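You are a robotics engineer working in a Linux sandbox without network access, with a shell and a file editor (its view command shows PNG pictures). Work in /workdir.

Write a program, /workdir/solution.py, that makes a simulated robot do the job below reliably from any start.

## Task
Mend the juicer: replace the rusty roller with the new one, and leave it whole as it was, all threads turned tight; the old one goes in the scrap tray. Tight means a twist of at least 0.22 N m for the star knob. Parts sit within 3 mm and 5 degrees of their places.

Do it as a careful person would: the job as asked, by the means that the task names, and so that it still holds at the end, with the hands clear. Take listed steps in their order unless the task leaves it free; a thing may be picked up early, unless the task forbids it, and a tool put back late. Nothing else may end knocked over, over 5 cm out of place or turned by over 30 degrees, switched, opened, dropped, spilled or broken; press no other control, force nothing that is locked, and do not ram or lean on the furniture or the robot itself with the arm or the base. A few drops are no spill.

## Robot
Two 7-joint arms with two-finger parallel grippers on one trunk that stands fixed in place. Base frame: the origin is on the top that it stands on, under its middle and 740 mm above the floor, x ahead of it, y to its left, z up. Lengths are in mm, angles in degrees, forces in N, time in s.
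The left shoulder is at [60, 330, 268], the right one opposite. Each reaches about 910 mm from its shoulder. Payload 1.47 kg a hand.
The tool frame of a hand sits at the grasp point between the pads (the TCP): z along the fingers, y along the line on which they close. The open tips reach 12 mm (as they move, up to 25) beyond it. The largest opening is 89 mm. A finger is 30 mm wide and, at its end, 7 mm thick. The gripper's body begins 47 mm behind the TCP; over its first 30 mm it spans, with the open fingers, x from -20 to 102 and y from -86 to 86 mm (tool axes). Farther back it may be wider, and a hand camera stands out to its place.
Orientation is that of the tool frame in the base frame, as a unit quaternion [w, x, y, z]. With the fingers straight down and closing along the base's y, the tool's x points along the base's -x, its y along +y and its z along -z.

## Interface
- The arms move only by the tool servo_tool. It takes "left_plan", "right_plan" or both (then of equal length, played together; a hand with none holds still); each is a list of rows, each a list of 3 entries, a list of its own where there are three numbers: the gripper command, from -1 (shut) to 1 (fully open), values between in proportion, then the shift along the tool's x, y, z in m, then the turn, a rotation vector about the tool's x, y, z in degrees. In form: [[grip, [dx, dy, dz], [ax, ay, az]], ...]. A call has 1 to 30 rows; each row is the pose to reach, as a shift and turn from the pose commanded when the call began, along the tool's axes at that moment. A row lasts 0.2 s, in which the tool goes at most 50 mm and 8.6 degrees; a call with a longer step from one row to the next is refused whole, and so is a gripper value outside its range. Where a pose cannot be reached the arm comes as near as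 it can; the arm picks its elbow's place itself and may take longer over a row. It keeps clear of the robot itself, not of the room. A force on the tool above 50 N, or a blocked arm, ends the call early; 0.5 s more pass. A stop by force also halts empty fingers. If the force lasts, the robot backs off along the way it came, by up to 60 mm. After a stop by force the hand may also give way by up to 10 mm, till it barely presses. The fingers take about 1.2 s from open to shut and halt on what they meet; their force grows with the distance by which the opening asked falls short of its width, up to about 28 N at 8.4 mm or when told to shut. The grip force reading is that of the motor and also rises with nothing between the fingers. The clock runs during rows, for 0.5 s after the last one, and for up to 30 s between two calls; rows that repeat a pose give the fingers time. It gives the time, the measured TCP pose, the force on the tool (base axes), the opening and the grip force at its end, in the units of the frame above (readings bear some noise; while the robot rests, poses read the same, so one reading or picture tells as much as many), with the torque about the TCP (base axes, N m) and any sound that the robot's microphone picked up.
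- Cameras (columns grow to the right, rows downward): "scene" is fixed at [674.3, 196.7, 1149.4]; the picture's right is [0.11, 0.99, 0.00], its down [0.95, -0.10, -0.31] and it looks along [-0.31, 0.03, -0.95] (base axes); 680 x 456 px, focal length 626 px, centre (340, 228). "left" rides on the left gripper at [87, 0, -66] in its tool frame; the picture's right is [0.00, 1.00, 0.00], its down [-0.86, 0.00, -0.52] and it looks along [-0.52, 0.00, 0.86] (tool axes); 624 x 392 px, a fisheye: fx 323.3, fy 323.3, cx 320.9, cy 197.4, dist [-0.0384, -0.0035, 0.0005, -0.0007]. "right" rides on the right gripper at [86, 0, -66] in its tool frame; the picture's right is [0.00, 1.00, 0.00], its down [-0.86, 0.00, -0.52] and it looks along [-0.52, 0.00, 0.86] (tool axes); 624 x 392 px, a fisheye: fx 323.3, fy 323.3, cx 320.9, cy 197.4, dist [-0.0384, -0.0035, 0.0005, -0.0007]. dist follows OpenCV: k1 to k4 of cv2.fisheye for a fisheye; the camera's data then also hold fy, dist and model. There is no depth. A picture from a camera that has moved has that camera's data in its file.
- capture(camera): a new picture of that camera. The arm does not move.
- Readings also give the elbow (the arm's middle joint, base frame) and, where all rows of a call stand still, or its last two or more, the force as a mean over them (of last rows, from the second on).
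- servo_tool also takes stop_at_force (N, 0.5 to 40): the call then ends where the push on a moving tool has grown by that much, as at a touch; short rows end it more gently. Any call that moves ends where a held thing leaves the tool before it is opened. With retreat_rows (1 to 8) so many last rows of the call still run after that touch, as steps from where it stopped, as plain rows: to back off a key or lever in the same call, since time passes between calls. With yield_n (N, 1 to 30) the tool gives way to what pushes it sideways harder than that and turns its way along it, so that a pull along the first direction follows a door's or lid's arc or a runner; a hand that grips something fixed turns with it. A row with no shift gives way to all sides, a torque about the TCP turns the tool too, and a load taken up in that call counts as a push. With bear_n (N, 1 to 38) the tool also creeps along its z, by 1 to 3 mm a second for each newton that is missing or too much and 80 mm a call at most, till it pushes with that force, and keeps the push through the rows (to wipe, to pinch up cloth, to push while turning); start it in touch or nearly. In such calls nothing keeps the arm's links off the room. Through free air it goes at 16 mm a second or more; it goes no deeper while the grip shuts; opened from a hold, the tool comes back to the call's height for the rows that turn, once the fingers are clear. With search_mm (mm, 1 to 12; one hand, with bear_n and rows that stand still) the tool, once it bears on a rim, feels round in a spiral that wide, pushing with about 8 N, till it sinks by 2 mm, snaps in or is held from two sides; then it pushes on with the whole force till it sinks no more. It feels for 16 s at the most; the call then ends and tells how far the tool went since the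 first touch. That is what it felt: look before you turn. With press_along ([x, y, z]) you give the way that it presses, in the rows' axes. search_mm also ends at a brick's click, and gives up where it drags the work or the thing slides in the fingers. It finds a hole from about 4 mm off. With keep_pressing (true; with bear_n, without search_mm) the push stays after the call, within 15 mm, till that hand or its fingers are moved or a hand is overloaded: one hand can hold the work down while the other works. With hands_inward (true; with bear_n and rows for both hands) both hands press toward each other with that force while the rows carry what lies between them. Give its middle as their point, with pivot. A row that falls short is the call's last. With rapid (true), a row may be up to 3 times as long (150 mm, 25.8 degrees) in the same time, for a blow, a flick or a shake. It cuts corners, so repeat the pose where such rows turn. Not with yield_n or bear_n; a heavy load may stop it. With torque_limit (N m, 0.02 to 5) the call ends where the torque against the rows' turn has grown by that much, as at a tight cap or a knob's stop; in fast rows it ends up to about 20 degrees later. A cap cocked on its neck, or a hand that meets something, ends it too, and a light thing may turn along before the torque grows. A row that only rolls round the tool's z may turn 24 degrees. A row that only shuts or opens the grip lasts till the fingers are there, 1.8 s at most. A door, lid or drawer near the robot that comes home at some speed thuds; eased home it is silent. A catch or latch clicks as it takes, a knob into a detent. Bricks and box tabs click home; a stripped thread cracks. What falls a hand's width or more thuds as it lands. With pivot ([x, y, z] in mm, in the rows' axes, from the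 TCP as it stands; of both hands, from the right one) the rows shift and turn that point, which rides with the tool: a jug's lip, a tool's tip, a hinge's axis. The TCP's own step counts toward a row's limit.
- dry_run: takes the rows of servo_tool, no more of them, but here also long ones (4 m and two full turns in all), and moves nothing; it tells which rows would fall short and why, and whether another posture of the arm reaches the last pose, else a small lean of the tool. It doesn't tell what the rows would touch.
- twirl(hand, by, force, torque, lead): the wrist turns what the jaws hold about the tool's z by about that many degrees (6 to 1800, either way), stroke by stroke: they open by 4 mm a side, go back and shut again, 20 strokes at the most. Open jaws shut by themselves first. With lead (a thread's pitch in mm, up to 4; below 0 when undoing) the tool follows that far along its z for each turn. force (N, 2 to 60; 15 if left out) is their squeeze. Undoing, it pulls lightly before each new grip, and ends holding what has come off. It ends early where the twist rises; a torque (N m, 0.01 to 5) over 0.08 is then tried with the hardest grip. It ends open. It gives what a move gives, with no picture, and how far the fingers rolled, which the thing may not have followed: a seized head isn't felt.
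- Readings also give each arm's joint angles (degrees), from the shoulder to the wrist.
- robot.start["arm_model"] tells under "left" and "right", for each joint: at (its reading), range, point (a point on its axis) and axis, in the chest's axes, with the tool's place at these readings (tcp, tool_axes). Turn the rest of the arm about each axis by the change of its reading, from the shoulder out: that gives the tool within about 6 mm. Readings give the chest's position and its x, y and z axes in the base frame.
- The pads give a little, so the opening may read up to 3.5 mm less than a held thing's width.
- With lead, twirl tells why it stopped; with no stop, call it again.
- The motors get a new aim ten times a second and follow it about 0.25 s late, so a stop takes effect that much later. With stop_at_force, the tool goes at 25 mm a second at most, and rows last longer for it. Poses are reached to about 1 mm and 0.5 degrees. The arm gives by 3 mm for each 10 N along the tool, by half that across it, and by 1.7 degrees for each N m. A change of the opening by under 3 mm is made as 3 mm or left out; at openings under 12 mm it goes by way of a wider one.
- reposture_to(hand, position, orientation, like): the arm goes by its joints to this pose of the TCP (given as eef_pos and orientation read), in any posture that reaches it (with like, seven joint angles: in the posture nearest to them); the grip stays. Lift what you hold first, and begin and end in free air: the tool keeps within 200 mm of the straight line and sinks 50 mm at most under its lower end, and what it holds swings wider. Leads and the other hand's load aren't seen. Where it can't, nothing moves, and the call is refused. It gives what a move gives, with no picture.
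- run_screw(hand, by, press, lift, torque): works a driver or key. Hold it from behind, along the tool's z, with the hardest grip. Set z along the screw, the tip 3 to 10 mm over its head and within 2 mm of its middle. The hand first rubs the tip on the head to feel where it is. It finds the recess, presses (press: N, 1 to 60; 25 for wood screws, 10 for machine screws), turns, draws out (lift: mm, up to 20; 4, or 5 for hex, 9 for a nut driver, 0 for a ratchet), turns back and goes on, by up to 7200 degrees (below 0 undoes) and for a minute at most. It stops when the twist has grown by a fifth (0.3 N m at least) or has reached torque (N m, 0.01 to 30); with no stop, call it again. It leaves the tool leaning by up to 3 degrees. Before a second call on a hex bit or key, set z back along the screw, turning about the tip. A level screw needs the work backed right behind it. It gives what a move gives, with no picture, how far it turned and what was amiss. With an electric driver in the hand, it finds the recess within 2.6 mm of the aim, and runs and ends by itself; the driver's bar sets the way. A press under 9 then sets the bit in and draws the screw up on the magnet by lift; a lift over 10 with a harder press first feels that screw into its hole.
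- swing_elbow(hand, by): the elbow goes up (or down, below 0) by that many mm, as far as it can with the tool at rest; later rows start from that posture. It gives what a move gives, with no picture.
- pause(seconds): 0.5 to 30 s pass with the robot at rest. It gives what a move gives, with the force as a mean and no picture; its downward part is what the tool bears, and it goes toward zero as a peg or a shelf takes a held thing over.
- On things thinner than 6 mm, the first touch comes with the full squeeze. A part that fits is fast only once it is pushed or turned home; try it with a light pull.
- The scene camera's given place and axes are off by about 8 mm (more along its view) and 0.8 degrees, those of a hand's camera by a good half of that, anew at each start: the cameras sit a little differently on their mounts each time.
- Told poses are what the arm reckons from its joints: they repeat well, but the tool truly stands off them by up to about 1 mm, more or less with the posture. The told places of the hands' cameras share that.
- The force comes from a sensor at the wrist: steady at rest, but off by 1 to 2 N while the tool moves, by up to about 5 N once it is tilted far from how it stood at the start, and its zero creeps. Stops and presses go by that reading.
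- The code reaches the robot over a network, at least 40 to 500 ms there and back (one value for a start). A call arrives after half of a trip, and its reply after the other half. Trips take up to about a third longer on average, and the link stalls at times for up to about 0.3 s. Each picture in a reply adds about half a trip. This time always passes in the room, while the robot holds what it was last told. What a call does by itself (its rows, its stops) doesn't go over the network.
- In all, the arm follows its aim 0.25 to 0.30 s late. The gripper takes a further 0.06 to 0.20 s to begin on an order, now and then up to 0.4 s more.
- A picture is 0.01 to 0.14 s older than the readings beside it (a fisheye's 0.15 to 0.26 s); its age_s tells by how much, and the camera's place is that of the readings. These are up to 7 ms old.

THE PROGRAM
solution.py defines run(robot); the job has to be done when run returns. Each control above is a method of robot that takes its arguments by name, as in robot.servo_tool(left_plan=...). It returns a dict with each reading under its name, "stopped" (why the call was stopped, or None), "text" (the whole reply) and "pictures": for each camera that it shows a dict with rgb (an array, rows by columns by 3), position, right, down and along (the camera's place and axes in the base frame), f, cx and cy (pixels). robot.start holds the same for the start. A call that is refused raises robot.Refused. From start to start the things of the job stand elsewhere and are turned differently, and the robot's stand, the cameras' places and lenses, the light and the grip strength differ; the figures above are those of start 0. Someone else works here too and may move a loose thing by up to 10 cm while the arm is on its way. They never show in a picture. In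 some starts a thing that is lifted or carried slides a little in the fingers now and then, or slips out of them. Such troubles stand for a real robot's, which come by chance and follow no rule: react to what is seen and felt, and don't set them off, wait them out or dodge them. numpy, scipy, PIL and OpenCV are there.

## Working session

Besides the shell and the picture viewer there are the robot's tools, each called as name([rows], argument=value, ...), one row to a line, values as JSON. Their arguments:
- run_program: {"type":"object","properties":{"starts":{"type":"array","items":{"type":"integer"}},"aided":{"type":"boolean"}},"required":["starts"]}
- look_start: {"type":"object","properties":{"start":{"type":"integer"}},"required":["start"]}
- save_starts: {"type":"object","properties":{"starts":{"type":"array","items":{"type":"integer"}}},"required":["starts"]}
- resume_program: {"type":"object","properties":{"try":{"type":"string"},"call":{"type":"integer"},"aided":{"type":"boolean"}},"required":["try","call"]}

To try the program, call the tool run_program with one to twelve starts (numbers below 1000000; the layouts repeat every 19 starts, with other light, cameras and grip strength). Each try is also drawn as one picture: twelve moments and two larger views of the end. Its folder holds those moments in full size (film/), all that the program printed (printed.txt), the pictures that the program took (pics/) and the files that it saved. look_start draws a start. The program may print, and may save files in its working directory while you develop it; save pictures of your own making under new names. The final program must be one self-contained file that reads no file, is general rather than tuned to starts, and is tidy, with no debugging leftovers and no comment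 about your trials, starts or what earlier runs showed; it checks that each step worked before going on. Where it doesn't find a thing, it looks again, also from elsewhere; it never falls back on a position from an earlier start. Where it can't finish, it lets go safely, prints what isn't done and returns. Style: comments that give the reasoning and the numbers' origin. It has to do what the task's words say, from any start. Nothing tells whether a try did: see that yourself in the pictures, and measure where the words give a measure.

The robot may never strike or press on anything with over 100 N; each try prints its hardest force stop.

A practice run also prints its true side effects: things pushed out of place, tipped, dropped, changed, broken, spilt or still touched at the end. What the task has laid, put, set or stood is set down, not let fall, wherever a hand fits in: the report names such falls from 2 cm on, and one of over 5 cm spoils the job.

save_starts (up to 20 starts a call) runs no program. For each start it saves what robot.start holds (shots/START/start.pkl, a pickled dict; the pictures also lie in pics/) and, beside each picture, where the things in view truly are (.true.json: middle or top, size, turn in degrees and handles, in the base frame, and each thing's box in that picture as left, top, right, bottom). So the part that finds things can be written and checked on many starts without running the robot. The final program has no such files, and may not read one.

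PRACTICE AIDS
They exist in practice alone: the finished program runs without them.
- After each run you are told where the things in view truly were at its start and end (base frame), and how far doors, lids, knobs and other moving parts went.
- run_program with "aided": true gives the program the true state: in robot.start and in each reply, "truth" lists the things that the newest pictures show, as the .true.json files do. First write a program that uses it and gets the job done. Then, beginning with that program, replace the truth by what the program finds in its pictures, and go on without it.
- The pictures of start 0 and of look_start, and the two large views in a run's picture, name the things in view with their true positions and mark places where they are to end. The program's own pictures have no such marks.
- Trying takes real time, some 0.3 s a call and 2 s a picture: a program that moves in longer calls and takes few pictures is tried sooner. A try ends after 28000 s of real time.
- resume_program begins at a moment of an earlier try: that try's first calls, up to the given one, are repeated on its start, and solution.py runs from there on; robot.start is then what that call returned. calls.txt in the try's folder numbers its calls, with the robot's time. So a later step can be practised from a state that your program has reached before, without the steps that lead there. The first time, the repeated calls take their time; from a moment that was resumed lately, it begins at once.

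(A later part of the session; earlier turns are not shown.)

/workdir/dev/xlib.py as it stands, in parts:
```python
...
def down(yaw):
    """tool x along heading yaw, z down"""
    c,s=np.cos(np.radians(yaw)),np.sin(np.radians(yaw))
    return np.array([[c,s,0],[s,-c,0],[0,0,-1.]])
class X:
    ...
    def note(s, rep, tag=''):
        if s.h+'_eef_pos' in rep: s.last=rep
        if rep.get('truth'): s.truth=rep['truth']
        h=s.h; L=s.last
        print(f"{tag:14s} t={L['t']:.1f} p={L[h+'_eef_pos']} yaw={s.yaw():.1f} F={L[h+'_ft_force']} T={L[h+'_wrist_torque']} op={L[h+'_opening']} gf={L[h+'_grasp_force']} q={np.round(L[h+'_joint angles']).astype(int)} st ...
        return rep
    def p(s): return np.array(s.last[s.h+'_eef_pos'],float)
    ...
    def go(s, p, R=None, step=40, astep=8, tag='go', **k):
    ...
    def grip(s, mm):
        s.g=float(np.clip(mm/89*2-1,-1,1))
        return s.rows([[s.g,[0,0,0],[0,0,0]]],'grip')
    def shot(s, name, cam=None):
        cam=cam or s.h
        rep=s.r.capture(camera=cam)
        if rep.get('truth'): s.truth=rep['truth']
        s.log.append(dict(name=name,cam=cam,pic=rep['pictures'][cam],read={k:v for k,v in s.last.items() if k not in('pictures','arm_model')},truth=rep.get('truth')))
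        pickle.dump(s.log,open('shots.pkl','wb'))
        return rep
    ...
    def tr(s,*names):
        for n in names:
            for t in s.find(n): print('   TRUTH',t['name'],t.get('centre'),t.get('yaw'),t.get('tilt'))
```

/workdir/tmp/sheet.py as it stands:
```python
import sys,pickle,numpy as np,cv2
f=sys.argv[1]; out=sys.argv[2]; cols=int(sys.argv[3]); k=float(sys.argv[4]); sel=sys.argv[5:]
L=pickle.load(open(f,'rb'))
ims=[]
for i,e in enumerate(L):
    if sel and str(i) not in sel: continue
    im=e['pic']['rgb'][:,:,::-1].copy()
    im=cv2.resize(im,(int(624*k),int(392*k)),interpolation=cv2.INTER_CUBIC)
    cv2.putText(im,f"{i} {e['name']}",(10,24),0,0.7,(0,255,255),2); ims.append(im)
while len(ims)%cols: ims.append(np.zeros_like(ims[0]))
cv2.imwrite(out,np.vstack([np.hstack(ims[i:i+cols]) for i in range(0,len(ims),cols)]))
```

View /workdir/tmp/a.png

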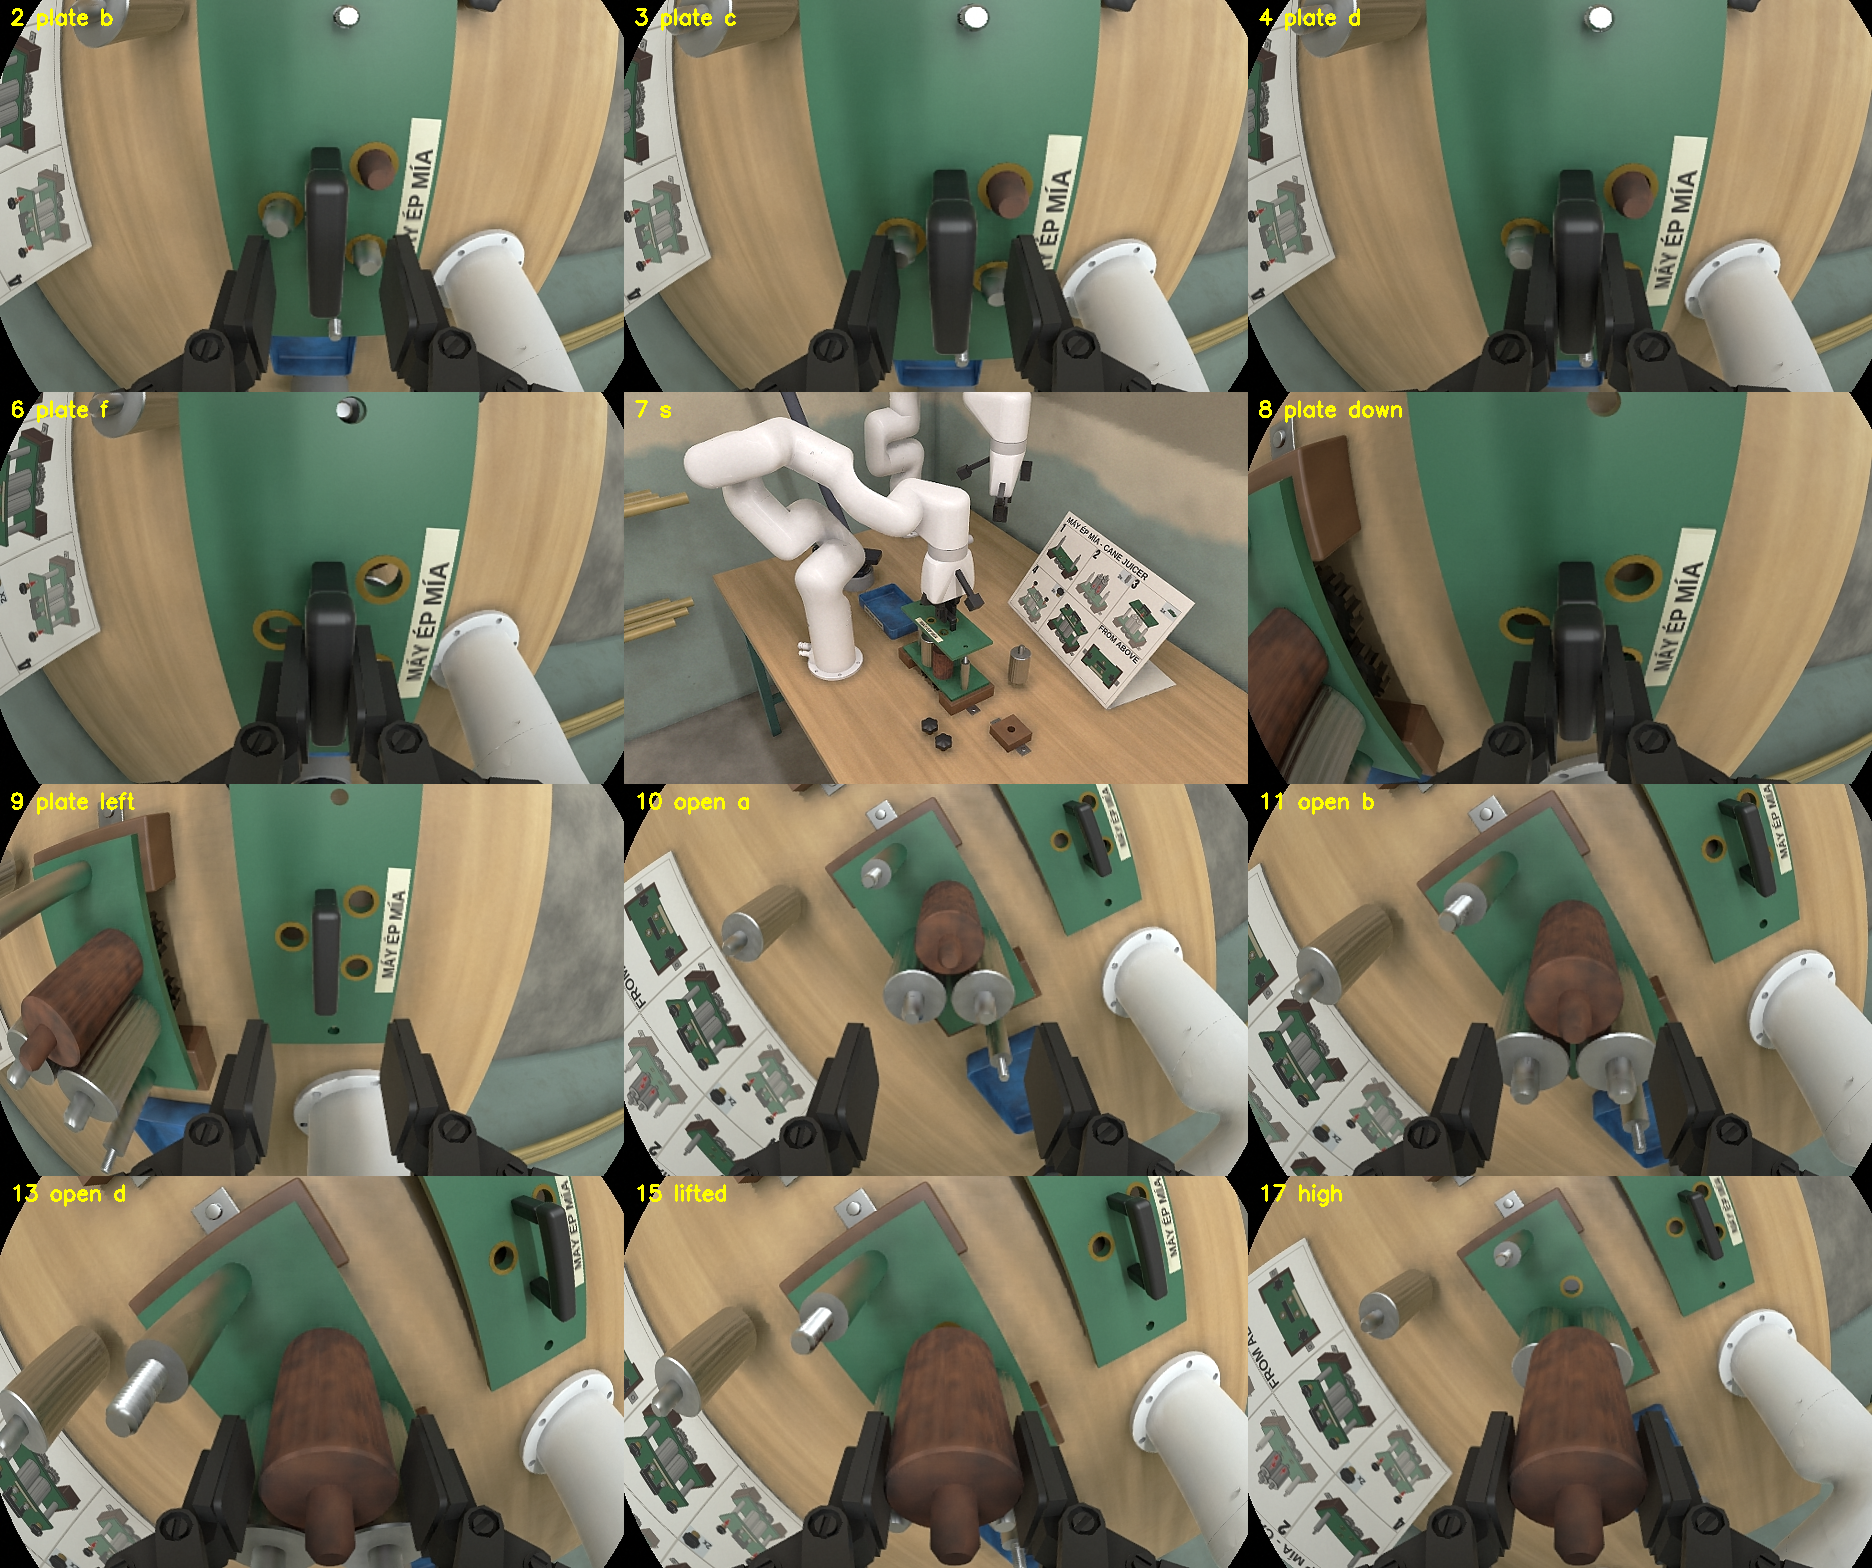

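```bash
cd /workdir; cat >> dev/xlib.py <<'E'
def lean(head, tilt):
    """tool x heading `head`, tilted so that the camera side rises"""
    return down(head)@Rot.from_euler('y',tilt,degrees=True).as_matrix()
E
cat > dev/e4.py <<'E'
def run(robot):
    S=robot.start
    hand='right'
    x=X(robot,hand); x.g=-1
    c=np.array([311,-325.5,0]); u=np.array([.7071,-.7071,0]); v=np.array([.7071,.7071,0])
    J=lambda a,b,z: c+a*u+b*v+np.array([0,0,z])
    x.note(S)
    # park left
    rep=robot.dry_run(left_plan=[[1,[0.1,0.3,-0.1],[0,0,0]],[1,[0.1,0.9,-0.1],[0,0,0]],[1,[0.1,0.3,-0.1],[0,0,-170]]]); print({k:v for k,v in rep.items()})
    rep=robot.dry_run(left_plan=[[1,[0.1,0.3,-0.1],[0,0,0]]]); print({k:v for k,v in rep.items()})
    L=X(robot,'left'); L.go([400,300,420])
    x.last=L.last
    tray=np.array([141,-127,0.])
    d=np.array([np.cos(np.radians(-5)),np.sin(np.radians(-5)),0])
    x.go(x.p()+[0,0,10]);x.go(tray+[30,0,275],down(15)); x.go(tray+[30,0,275],down(95)); x.go(tray+[30,0,275],down(175)); x.shot('over tray')
    R=lean(175,30); print(R)
    if R[2,0]<0: R=lean(175,-30)
    tip=tray-d*55+[0,0,4]
    # tip is 100 beyond the TCP
    a=R[:,2]
    x.go(tip-a*100+[0,0,60],R); x.shot('tilted'); x.shot('s','scene')
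    x.go(tip-a*100+[0,0,10],R)
    r=x.go(tip-a*100+[0,0,-5],R,step=3,stop_at_force=4); x.shot('touch')
    if not r['stopped']: return
    g0=x.p()+a*12
    for th in range(35,95,5):
        t=np.radians(th)
        h=max(88*np.cos(t)+4*np.sin(t), 66*np.cos(t)+22*np.sin(t))
        g=tip+d*88*np.sin(t)+[0,0,h]
        r=x.go(g-a*12,R,step=4,tag=f'piv{th}'); x.tr('rusty roller')
        if r['stopped'] or r['right_ft_force'][2]>25: break
        if th%15==0: x.shot(f'piv{th}')
    x.grip(58); x.shot('open'); x.tr('rusty roller')
    x.go(x.p()+[0,0,120]); x.shot('left'); x.tr('rusty roller','scrap tray')
    x.go(tray+[30,0,275],down(175)); x.go(tray+[30,0,275],down(95)); x.go(tray+[30,0,275],down(15));  x.shot('tray')
    # new roller
    n=np.array([478,-310,0.])
    x.go(n+[0,0,275],down(-75)); x.grip(70); x.shot('new a'); x.go(n+[0,0,160],down(-75));  x.shot('new b')
    r=x.go(n+[0,0,95],down(-75),step=5,stop_at_force=5); x.shot('new c'); x.grip(0); x.shot('new d')
    x.go(x.p()+[0,0,170]); x.shot('new e'); x.tr('roller')
    x.go(J(23.5,-13.6,265),down(-75)); x.shot('over')
E
cat dev/xlib.py dev/e4.py > solution.py
```

```text
(no output)
```

resume_program(try="005_start4", call=166, aided=true)

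```text
start 4: the program ran to its end; ended at 524 s after 50 calls; force stops 0; side effects: cane roller is still touched; picture: runs/006_start4/film.png
truly, at the start (base frame, mm): roller middle [285.0, -318.0, 82.0], turned -45.0 degrees; roller middle [478.0, -310.0, 62.0], turned -65.0 degrees; roller middle [330.0, -306.0, 82.0], turned -45.0 degrees; green cheek plate middle [316.0, -321.0, 145.0], turned -45.0 degrees; star knob middle [252.0, -266.0, 145.0], turned -45.0 degrees; star knob middle [370.0, -385.0, 145.0], turned -45.0 degrees; rusty roller middle [318.0, -352.0, 82.0], turned -45.0 degrees; cane scrap top [141.0, -127.0, 4.0], turned -45.0 degrees; leaflet middle [625.0, -125.0, 133.0], turned -54.0 degrees; scrap tray middle [141.0, -127.0, 18.0], turned -45.0 degrees
truly, at the end (base frame, mm): roller middle [285.0, -318.0, 82.0], turned -45.0 degrees; roller middle [319.0, -351.0, 231.0], turned -64.0 degrees; roller middle [330.0, -306.0, 82.0], turned -45.0 degrees; green cheek plate middle [221.0, -448.0, 36.0], turned -45.0 degrees; star knob middle [355.0, -524.0, 14.0], turned -104.0 degrees; star knob middle [327.0, -495.0, 15.0], turned 135.0 degrees; rusty roller middle [157.0, -122.0, 26.0], turned -94.0 degrees; cane scrap top [149.0, -119.0, 4.0], turned -44.0 degrees; scrap tray middle [149.0, -119.0, 18.0], turned -44.0 degrees; leaflet middle [625.0, -125.0, 133.0], turned -54.0 degrees
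1 gf=26.9 q=[ 103  -14  -64  161   12   47 -143] stop=None
   TRUTH rusty roller [152.0, -128.0, 26.0] -95.0 90
piv90          t=491.3 p=[182.0, -128.5, 42.9] yaw=175.6 F=[-10.1, -6.8, 44.5] T=[0.39, 0.21, 0.22] op=43.1 gf=26.9 q=[ 105  -13  -66  160   14   47 -145] stop=None
   TRUTH rusty roller [155.0, -126.0, 26.0] -95.0 90
grip           t=493.7 p=[181.5, -128.7, 42.8] yaw=175.6 F=[-0.9, -0.9, 0.2] T=[0.01, 0.01, 0.03] op=57.6 gf=0.3 q=[ 105  -13  -66  160   14   47 -145] stop=None
   TRUTH rusty roller [157.0, -122.0, 26.0] -94.0 90
go             t=495.7 p=[178.9, -128.5, 152.8] yaw=174.6 F=[-0.3, 0.1, -0.2] T=[0.0, -0.01, 0.0] op=58.1 gf=0.0 q=[  86  -36  -46  155    0   69 -124] stop=None
   TRUTH rusty roller [157.0, -122.0, 26.0] -94.0 90
   TRUTH scrap tray [149.0, -119.0, 18.0] -44.0 0
go             t=497.8 p=[170.5, -127.1, 274.2] yaw=175.0 F=[-0.1, 0.0, -0.2] T=[0.01, 0.0, 0.0] op=58.1 gf=0.0 q=[  81  -53  -13  149  -11   83 -101] stop=None
go             t=500.6 p=[171.1, -126.4, 274.6] yaw=95.2 F=[-0.3, -0.2, 0.2] T=[0.03, -0.03, 0.0] op=58.1 gf=0.2 q=[ 58 -51   3 149   2  82 -36] stop=None
go             t=503.6 p=[171.0, -126.8, 275.4] yaw=14.8 F=[0.0, 0.0, -0.1] T=[0.0, 0.0, 0.0] op=58.1 gf=0.1 q=[ 34 -54  18 148  15  85  29] stop=None
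go             t=508.1 p=[477.4, -308.7, 274.6] yaw=-74.8 F=[-0.2, 0.1, 0.1] T=[0.0, -0.01, 0.0] op=58.1 gf=0.1 q=[ -6 -12   8 121   2  70  76] stop=None
grip           t=509.4 p=[477.3, -308.8, 274.5] yaw=-74.8 F=[-0.1, 0.1, -0.2] T=[-0.01, 0.01, 0.0] op=70.0 gf=0.0 q=[ -6 -12   8 121   2  70  76] stop=None
go             t=512.0 p=[478.9, -311.5, 160.1] yaw=-74.8 F=[0.0, 0.1, -0.1] T=[0.0, 0.01, 0.0] op=70.0 gf=0.1 q=[ -6  -4   9 134   1  51  77] stop=None
go             t=516.0 p=[478.3, -310.4, 95.7] yaw=-75.3 F=[0.0, 0.0, 0.4] T=[0.0, 0.01, 0.0] op=70.0 gf=0.2 q=[ -6   3   9 138  -1  39  79] stop=None
grip           t=518.8 p=[478.2, -310.4, 95.6] yaw=-75.3 F=[-0.3, 0.0, 0.4] T=[0.01, -0.03, -0.01] op=43.1 gf=27.6 q=[ -6   3   9 138  -1  39  79] stop=None
go             t=521.1 p=[477.0, -310.6, 265.0] yaw=-75.3 F=[-0.1, 0.0, -5.2] T=[0.01, -0.01, 0.0] op=43.1 gf=27.5 q=[ -6 -11   8 123   2  69  77] stop=None
   TRUTH roller [285.0, -318.0, 82.0] -45.0 0
   TRUTH roller [477.0, -310.0, 232.0] -65.0 0
   TRUTH roller [330.0, -306.0, 82.0] -45.0 0
go             t=523.2 p=[318.5, -352.2, 263.9] yaw=-75.3 F=[0.1, -0.1, -4.9] T=[0.02, 0.02, 0.0] op=43.1 gf=27.8 q=[ -8 -45   2 148   2  77  69] stop=None
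```

```bash
cd /workdir; cut -c1-900 runs/006_start4/printed.txt | head -48 | cut -c1-600; tail -3 runs/006_start4/calls.txt; python3 tmp/sheet.py runs/006_start4/shots.pkl tmp/a.png 3 1.0 0 2 3 5 7 8 9 10 11 12 13 15
```

```text
               t=455.7 p=[318.5, -350.8, 264.9] yaw=-75.1 F=[-0.1, 0.1, -5.0] T=[0.0, 0.01, 0.0] op=43.6 gf=27.8 q=[ -7 -44   2 148   2  77  69] stop=None
{'stopped': None, 'text': "left hand would fall short: row 2, 3 (row 2: the arm would meet the robot's body; short by 182.0 mm and 0.0 degrees; another posture of the arm reaches the last pose)", 'left hand would fall short': "row 2, 3 (row 2: the arm would meet the robot's body; short by 182.0 mm and 0.0 degrees; another posture of the arm reaches the last pose)", 'truth': [{'name': 'roller', 'centre': [285.0, -318.0, 82.0], 'size': [44.0, 44.0, 124.0], 'yaw': -45.0, 'tilt': 0, 'foot_top_z': [20.0, 144.0]}, {'name': 'roller', 'centre': [478.0, -310.0, 62.0], 'size': [44.0, 44.0, 124.0], 'yaw'
{'stopped': None, 'text': 'every row is in reach', 'every row is in reach': '', 'truth': [{'name': 'roller', 'centre': [285.0, -318.0, 82.0], 'size': [44.0, 44.0, 124.0], 'yaw': -45.0, 'tilt': 0, 'foot_top_z': [20.0, 144.0]}, {'name': 'roller', 'centre': [478.0, -310.0, 62.0], 'size': [44.0, 44.0, 124.0], 'yaw': -65.0, 'tilt': 0, 'foot_top_z': [0.0, 124.0]}, {'name': 'roller', 'centre': [330.0, -306.0, 82.0], 'size': [44.0, 44.0, 124.0], 'yaw': -45.0, 'tilt': 0, 'foot_top_z': [20.0, 144.0]}, {'name': 'green cheek plate', 'centre': [221.0, -448.0, 36.0], 'size': [200.0, 99.0, 44.0], 'yaw': -45.
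go             t=459.0 p=[389.5, 223.2, 392.3] yaw=176.9 F=[-0.1, 0.2, 0.0] T=[-0.02, -0.04, -0.02] op=88.9 gf=0.2 q=[  31  -23  -10  112   -4   93 -161] stop=stopped in row 9 (left hand): the arm was blocked; the commanded pose is now the measured one
go             t=460.0 p=[317.8, -351.1, 274.8] yaw=-75.1 F=[-0.1, -0.1, -5.0] T=[0.02, 0.0, 0.0] op=43.6 gf=27.9 q=[ -8 -44   2 146   1  79  69] stop=None
go             t=463.2 p=[170.5, -126.8, 275.1] yaw=15.4 F=[-0.5, 0.0, -5.3] T=[0.01, -0.04, -0.01] op=43.6 gf=28.0 q=[ 35 -54  18 149  15  85  29] stop=None
go             t=466.1 p=[171.8, -127.5, 275.0] yaw=94.6 F=[0.0, 0.1, -4.9] T=[-0.02, 0.01, 0.0] op=43.6 gf=27.4 q=[ 58 -51   2 149   2  82 -35] stop=None
go             t=469.1 p=[171.0, -126.6, 274.9] yaw=175.0 F=[-0.1, 0.4, -4.8] T=[-0.03, 0.0, 0.01] op=43.1 gf=26.8 q=[  82  -53  -14  149  -11   84 -100] stop=None
[[-0.86  0.09 -0.5 ]
 [ 0.08  1.    0.04]
 [ 0.5   0.   -0.87]]
go             t=471.1 p=[136.1, -126.5, 150.5] yaw=175.0 F=[-0.6, 0.0, -5.2] T=[-0.01, -0.12, 0.01] op=43.1 gf=26.6 q=[  87  -42  -41  162    0   68 -117] stop=None
go             t=473.4 p=[135.3, -126.7, 100.7] yaw=175.3 F=[-0.3, 0.2, -4.9] T=[-0.01, -0.12, 0.0] op=43.1 gf=26.6 q=[  90  -34  -47  165    1   57 -124] stop=None
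go             t=475.1 p=[136.0, -126.6, 93.1] yaw=175.2 F=[-0.5, 0.0, -3.5] T=[0.0, -0.1, 0.0] op=43.1 gf=26.3 q=[  92  -32  -49  165    2   56 -125] stop=stopped in row 5 (right hand): the force on the tool changed by as much as was asked; the commanded pose now lies on the row's line, as far along as the tool got
piv35          t=476.7 p=[142.4, -127.5, 90.0] yaw=174.8 F=[-1.2, 0.6, -2.2] T=[0.02, 0.07, 0.01] op=43.1 gf=26.2 q=[  91  -31  -50  165    2   55 -126] stop=None
   TRUTH rusty roller [122.0, -126.0, 57.0] -146.0 36
piv40          t=478.1 p=[149.2, -127.4, 84.9] yaw=175.0 F=[0.7, -0.7, 1.1] T=[-0.08, 0.14, 0.08] op=43.1 gf=26.8 q=[  92  -29  -51  164    2   54 -128] stop=None
   TRUTH rusty roller [127.0, -126.0, 53.0] -143.0 42
piv45          t=479.3 p=[154.1, -128.1, 79.9] yaw=174.9 F=[1.5, 0.6, 1.3] T=[0.0, 0.18, 0.03] op=43.1 gf=26.4 q=[  93  -27  -53  164    3   53 -130] stop=None
   TRUTH rusty roller [131.0, -126.0, 49.0] -140.0 48
piv50          t=480.9 p=[159.1, -128.6, 73.7] yaw=175.0 F=[-0.3, -0.2, 1.5] T=[0.02, 0.14, 0.03] op=43.1 gf=27.0 q=[  94  -25  -55  163    4   52 -132] stop=None
   TRUTH rusty roller [135.0, -127.0, 45.0] -136.0 55
piv55          t=482.1 p=[163.9, -129.0, 70.1] yaw=174.9 F=[-0.2, 0.0, 0.9] T=[0.02, 0.15, 0.02] op=43.1 gf=26.9 q=[  95  -24  -56  163    4   51 -133] stop=None
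   TRUTH rusty roller [138.0, -127.0, 43.0] -131.0 60
piv60          t=483.3 p=[168.1, -129.5, 66.0] yaw=174.9 F=[-0.5, 0.2, 0.6] T=[-0.02, 0.13, 0.06] op=43.1 gf=26.1 q=[  96  -22  -57  162    5   51 -134] stop=None
   TRUTH rusty roller [142.0, -127.0, 40.0] -126.0 66
piv65          t=485.0 p=[171.2, -129.6, 62.6] yaw=175.3 F=[-0.7, -1.4, 0.5] T=[-0.1, 0.17, 0.11] op=43.1 gf=26.5 q=[  97  -21  -58  162    6   50 -136] stop=None
   TRUTH rusty roller [145.0, -127.0, 38.0] -121.0 70
piv70          t=486.2 p=[175.0, -129.7, 58.1] yaw=175.1 F=[-0.2, -0.7, 0.6] T=[-0.09, 0.15, 0.08] op=43.1 gf=26.5 q=[  99  -19  -60  161    7   50 -138] stop=None
   TRUTH rusty roller [148.0, -127.0, 35.0] -115.0 76
piv75          t=487.4 p=[177.5, -130.3, 52.8] yaw=174.8 F=[0.6, 0.2, 1.1] T=[0.01, 0.18, 0.0] op=43.1 gf=26.9 q=[ 100  -17  -62  161    9   48 -140] stop=None
   TRUTH rusty roller [150.0, -128.0, 31.0] -108.0 81
piv80          t=488.9 p=[177.6, -130.4, 48.0] yaw=175.3 F=[-0.2, 0.2, 2.1] T=[0.04, 0.2, 0.04] op=43.1 gf=26.9 q=[ 102  -16  -63  161   10   48 -141] stop=None
   TRUTH rusty roller [150.0, -128.0, 28.0] -100.0 86
piv85          t=490.1 p=[179.5, -130.3, 44.2] yaw=175.0 F=[-5.2, -2.6, 14.5] T=[-0.04, -0.01, 0.09] op=43.1 gf=26.9 q=[ 103  -14  -64  161   12   47 -143] stop=None
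   TRUTH rusty roller [152.0, -128.0, 26.0] -95.0 90
piv90          t=491.3 p=[182.0, -128.5, 42.9] yaw=175.6 F=[-10.1, -6.8, 44.5] T=[0.39, 0.21, 0.22] op=43.1 gf=26.9 q=[ 105  -13  -66  160   14   47 -145] stop=None
   TRUTH rusty roller [155.0, -126.0, 26.0] -95.0 90
grip           t=493.7 p=[181.5, -128.7, 42.8] yaw=175.6 F=[-0.9, -0.9, 0.2] T=[0.01, 0.01, 0.03] op=57.6 gf=0.3 q=[ 105  -13  -66  160   14   47 -145] stop=None
   TRUTH rusty roller [157.0, -122.0, 26.0] -94.0 90
go             t=495.7 p=[178.9, -128.5, 152.8] yaw=174.6 F=[-0.3, 0.1, -0.2] T=[0.0, -0.01, 0.0] op=58.1 gf=0.0 q=[  86  -36  -46  155    0   69 -124] stop=None
   TRUTH rusty roller [157.0, -122.0, 26.0] -94.0 90
   TRUTH scrap tray [149.0, -119.0, 18.0] -44.0 0
go             t=497.8 p=[170.5, -127.1, 274.2] yaw=175.0 F=[-0.1, 0.0, -0.2] T=[0.01, 0.0, 0.0] op=58.1 gf=0.0 q=[  81  -53  -13  149  -11   83 -101] stop=None
go             t=500.6 p=[171.1, -126.4, 274.6] yaw=95.2 F=[-0.3, -0.2, 0.2] T=[0.03, -0.03, 0.0] op=58.1 gf=0.2 q=[ 58 -51   3 149   2  82 -36] stop=None
go             t=503.6 p=[171.0, -126.8, 275.4] yaw=14.8 F=[0.0, 0.0, -0.1] T=[0.0, 0.0, 0.0] op=58.1 gf=0.1 q=[ 34 -54  18 148  15  85  29] stop=None
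go             t=508.1 p=[477.4, -308.7, 274.6] yaw=-74.8 F=[-0.2, 0.1, 0.1] T=[0.0, -0.01, 0.0] op=58.1 gf=0.1 q=[ -6 -12   8 121   2  70  76] stop=None
grip           t=509.4 p=[477.3, -308.8, 274.5] yaw=-74.8 F=[-0.1, 0.1, -0.2] T=[-0.01, 0.01, 0.0] op=70.0 gf=0.0 q=[ -6 -12   8 121   2  70  76] stop=None
214 521.3 s capture
215 523.2 s servo_tool
216 523.5 s capture
```

View /workdir/tmp/a.png

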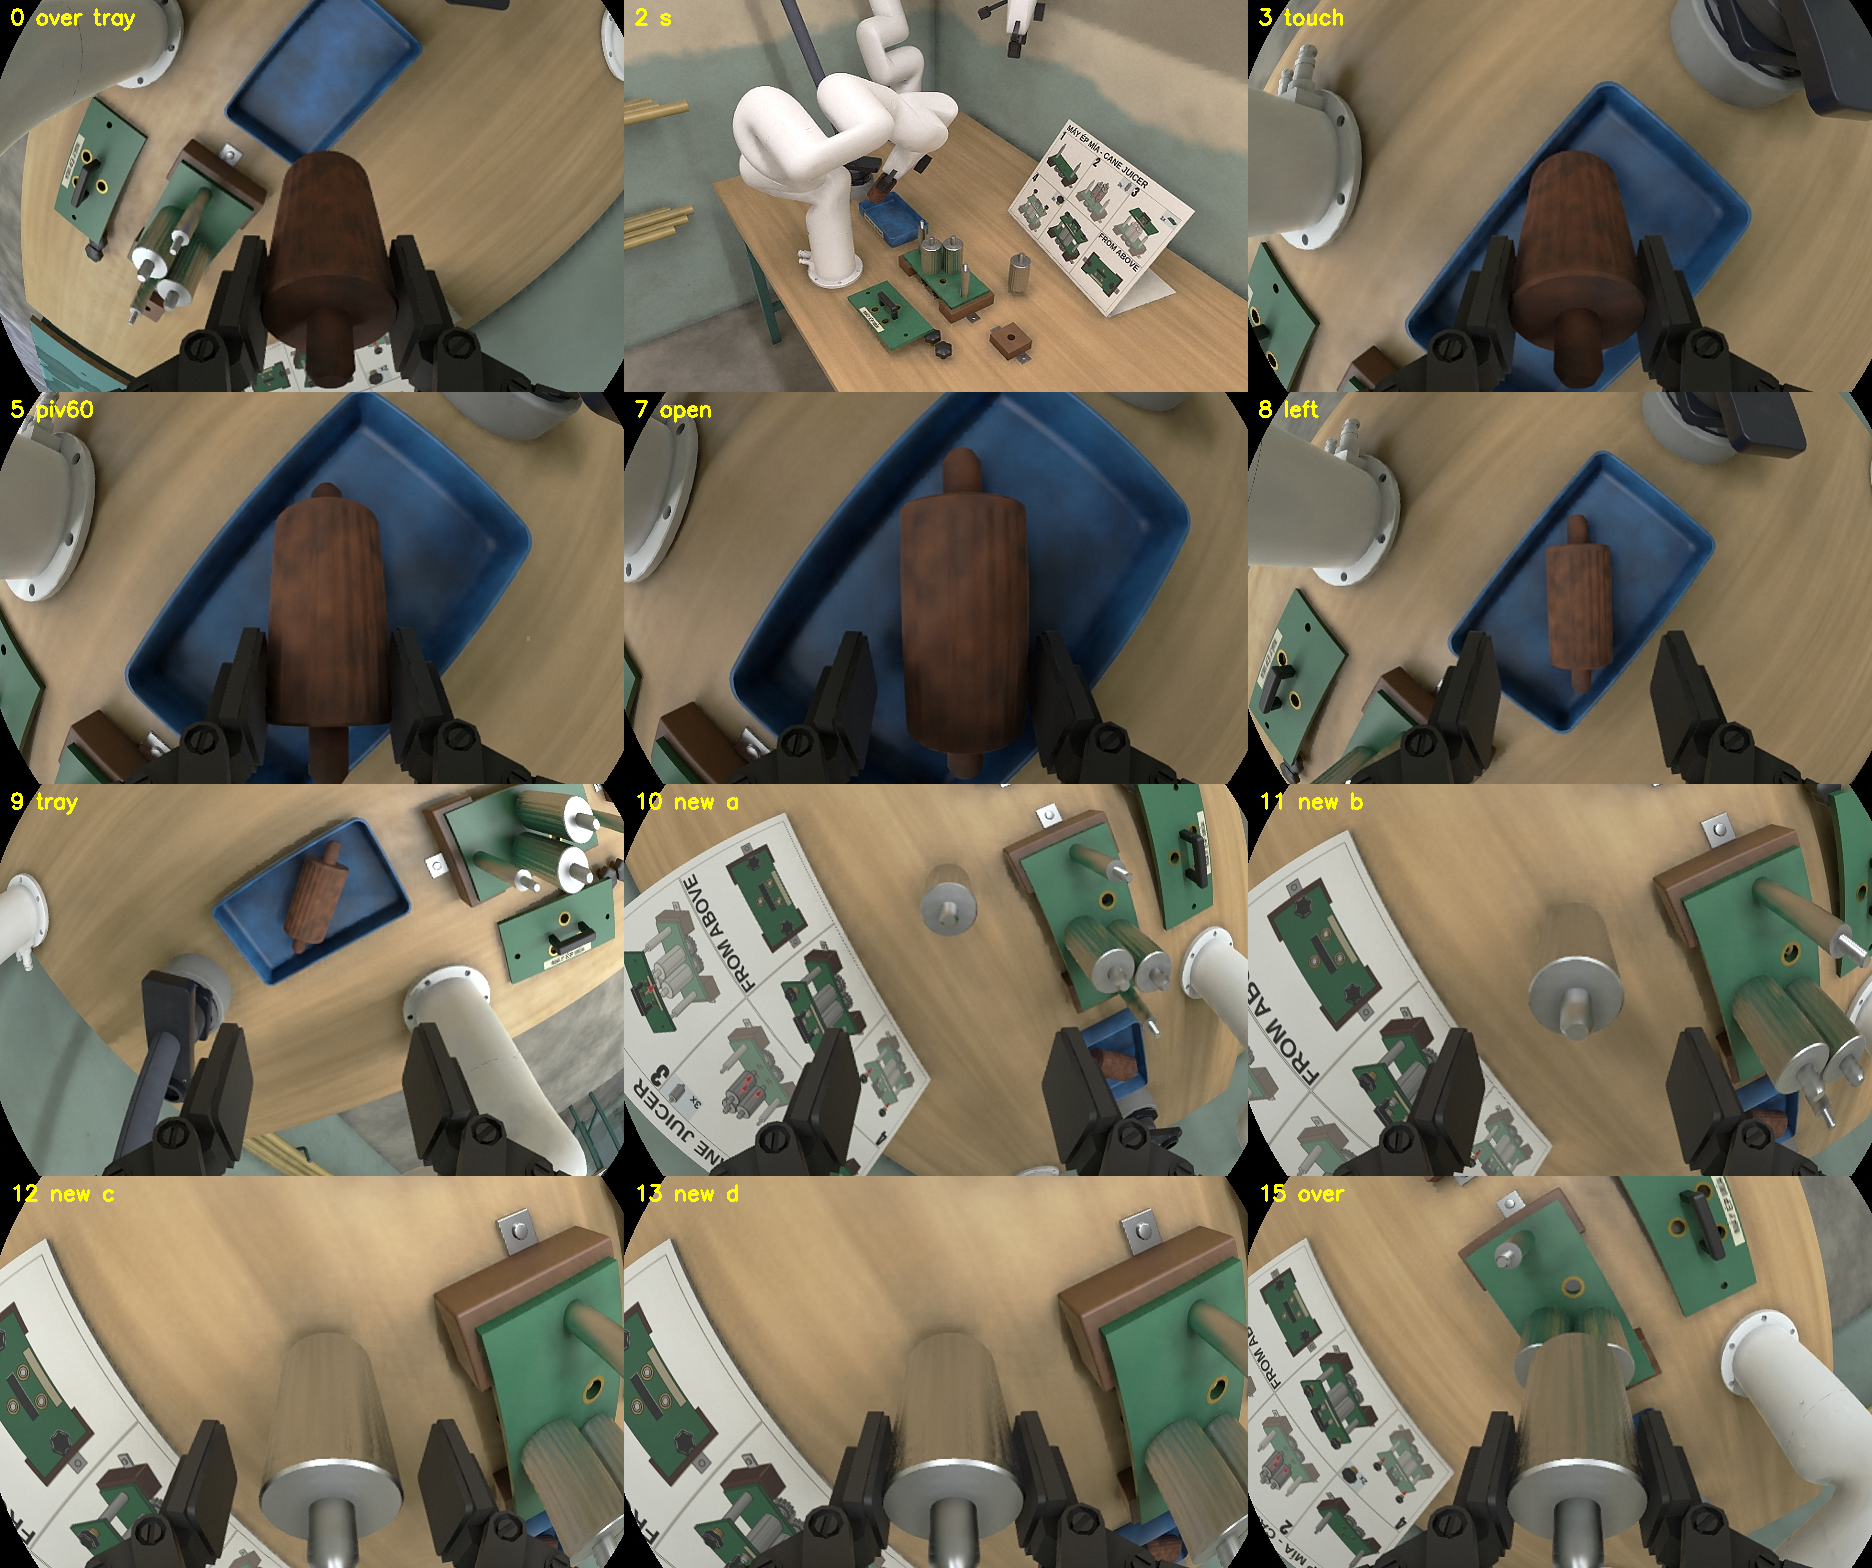

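```bash
cd /workdir; cat > tmp/ortho.py <<'E'
import pickle, numpy as np, cv2, json
def proj(p,P):
    d=P-p['position']; x=d@p['right']; y=d@p['down']; z=d@p['along']
    return np.stack([p['cx']+p['f']*x/z,p['cy']+p['f']*y/z],-1),z
ims=[]
for i in (0,3,11,14,1,12):
    S=pickle.load(open(f'shots/{i}/start.pkl','rb'))
    t=json.load(open(f'shots/{i}/pics/000_scene.true.json'))['things']
    k=[np.array(x['centre']) for x in t if x['name']=='star knob']; c=(k[0]+k[1])/2; c[2]=0
    yaw=np.radians([x['yaw'] for x in t if x['name']=='green cheek plate'][0]); u=np.array([np.cos(yaw),np.sin(yaw),0]); v=np.array([-u[1],u[0],0])
    U,V=np.meshgrid(np.arange(-1000,1000,2.),np.arange(700,-500,-2.))
    P=c+U[...,None]*u+V[...,None]*v
    uv,z=proj(S['pictures']['scene'],P); uv[z<50]=-10
    im=cv2.remap(S['pictures']['scene']['rgb'][:,:,::-1].copy(),uv[...,0].astype('f4'),uv[...,1].astype('f4'),cv2.INTER_LINEAR)
    for a in range(-1000,1000,200):
        cv2.line(im,((a+1000)//2,0),((a+1000)//2,600),(255,255,0),1); cv2.putText(im,str(a),((a+1000)//2+2,595),0,.4,(255,255,255))
    for b in range(-400,700,200):
        cv2.line(im,(0,(700-b)//2),(1000,(700-b)//2),(255,255,0),1); cv2.putText(im,str(b),(2,(700-b)//2-2),0,.4,(255,255,255))
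    for q in ([60,330,0],[60,-330,0],[0,0,0]):
        d=np.array(q)-c; cv2.circle(im,(int((d@u+1000)/2),int((700-d@v)/2)),5,(0,0,255),-1)
    cv2.putText(im,str(i),(10,30),0,1,(0,255,255),2)
    ims.append(im)
cv2.imwrite('tmp/a.png',np.vstack([np.hstack(ims[i:i+2]) for i in (0,2,4)]))
E
python3 tmp/ortho.py
```

```text
(no output)
```

View /workdir/tmp/a.png

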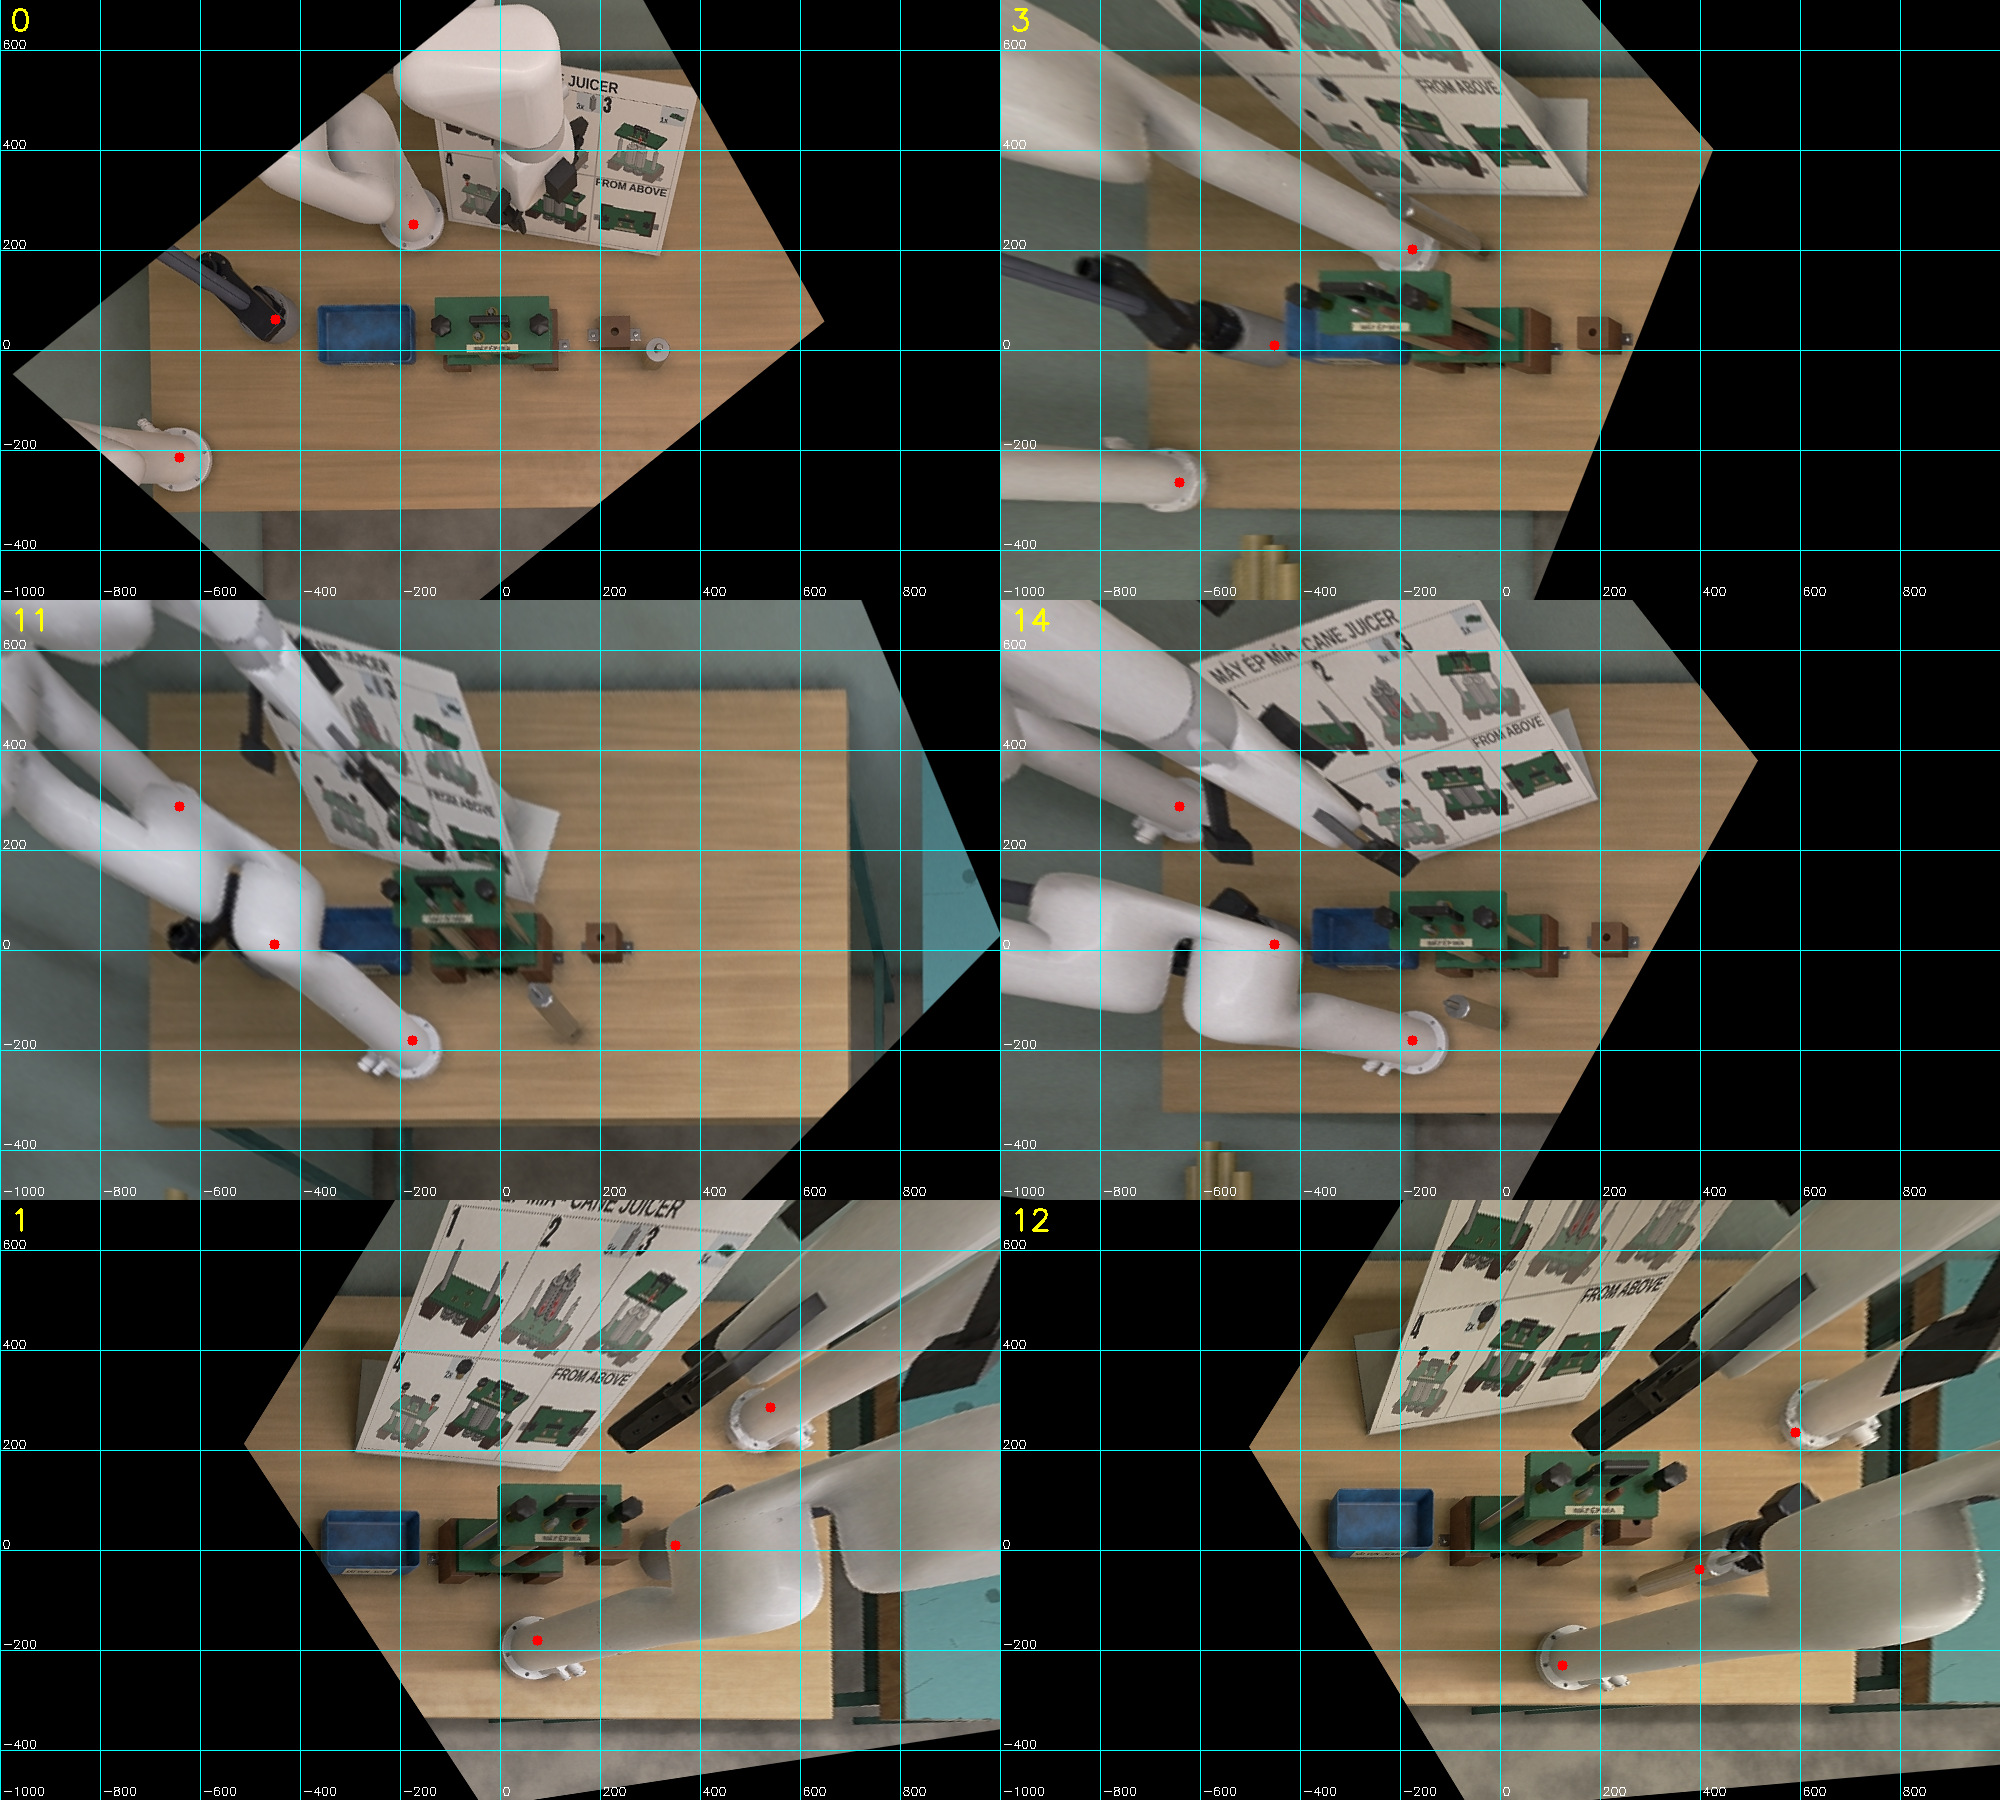

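```bash
cd /workdir; python3 - <<'E'
import pickle,numpy as np,cv2
S=pickle.load(open('shots/11/start.pkl','rb'))
im=S['pictures']['scene']['rgb'][:,:,::-1]
cv2.imwrite('tmp/a.png',cv2.resize(im,None,fx=2.5,fy=2.5,interpolation=cv2.INTER_CUBIC))
# hand silhouettes with tool grid
def proj(p,P):
    d=P-p['position']; x=d@p['right']; y=d@p['down']; z=d@p['along']
    return np.stack([p['cx']+p['f']*x/z,p['cy']+p['f']*y/z],-1)
out=[]
for i,h,plane in ((12,'left','x'),(4,'right','x'),(3,'left','y'),(14,'right','x')):
    S=pickle.load(open(f'shots/{i}/start.pkl','rb')); p=np.array(S[h+'_eef_pos'])
    A,Z=np.meshgrid(np.arange(-180,180,.8),np.arange(-380,60,.8))
    ax=np.array([-1,0,0.]) if plane=='x' else np.array([0,1.,0])
    P=p+A[...,None]*ax+Z[...,None]*np.array([0,0,-1.])
    uv=proj(S['pictures']['scene'],P).astype('f4')
    o=cv2.remap(S['pictures']['scene']['rgb'][:,:,::-1].copy(),uv[...,0],uv[...,1],cv2.INTER_CUBIC)
    for a in range(-150,180,50): cv2.line(o,(int((a+180)/.8),0),(int((a+180)/.8),550),(255,255,0),1); cv2.putText(o,str(a),(int((a+180)/.8),545),0,.4,(0,0,255))
    for z in range(-350,60,50): cv2.line(o,(0,int((z+380)/.8)),(450,int((z+380)/.8)),(255,255,0),1); cv2.putText(o,str(z),(0,int((z+380)/.8)),0,.4,(0,0,255))
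    out.append(o)
cv2.imwrite('tmp/b.png',np.hstack(out))
E
```

```text
(no output)
```

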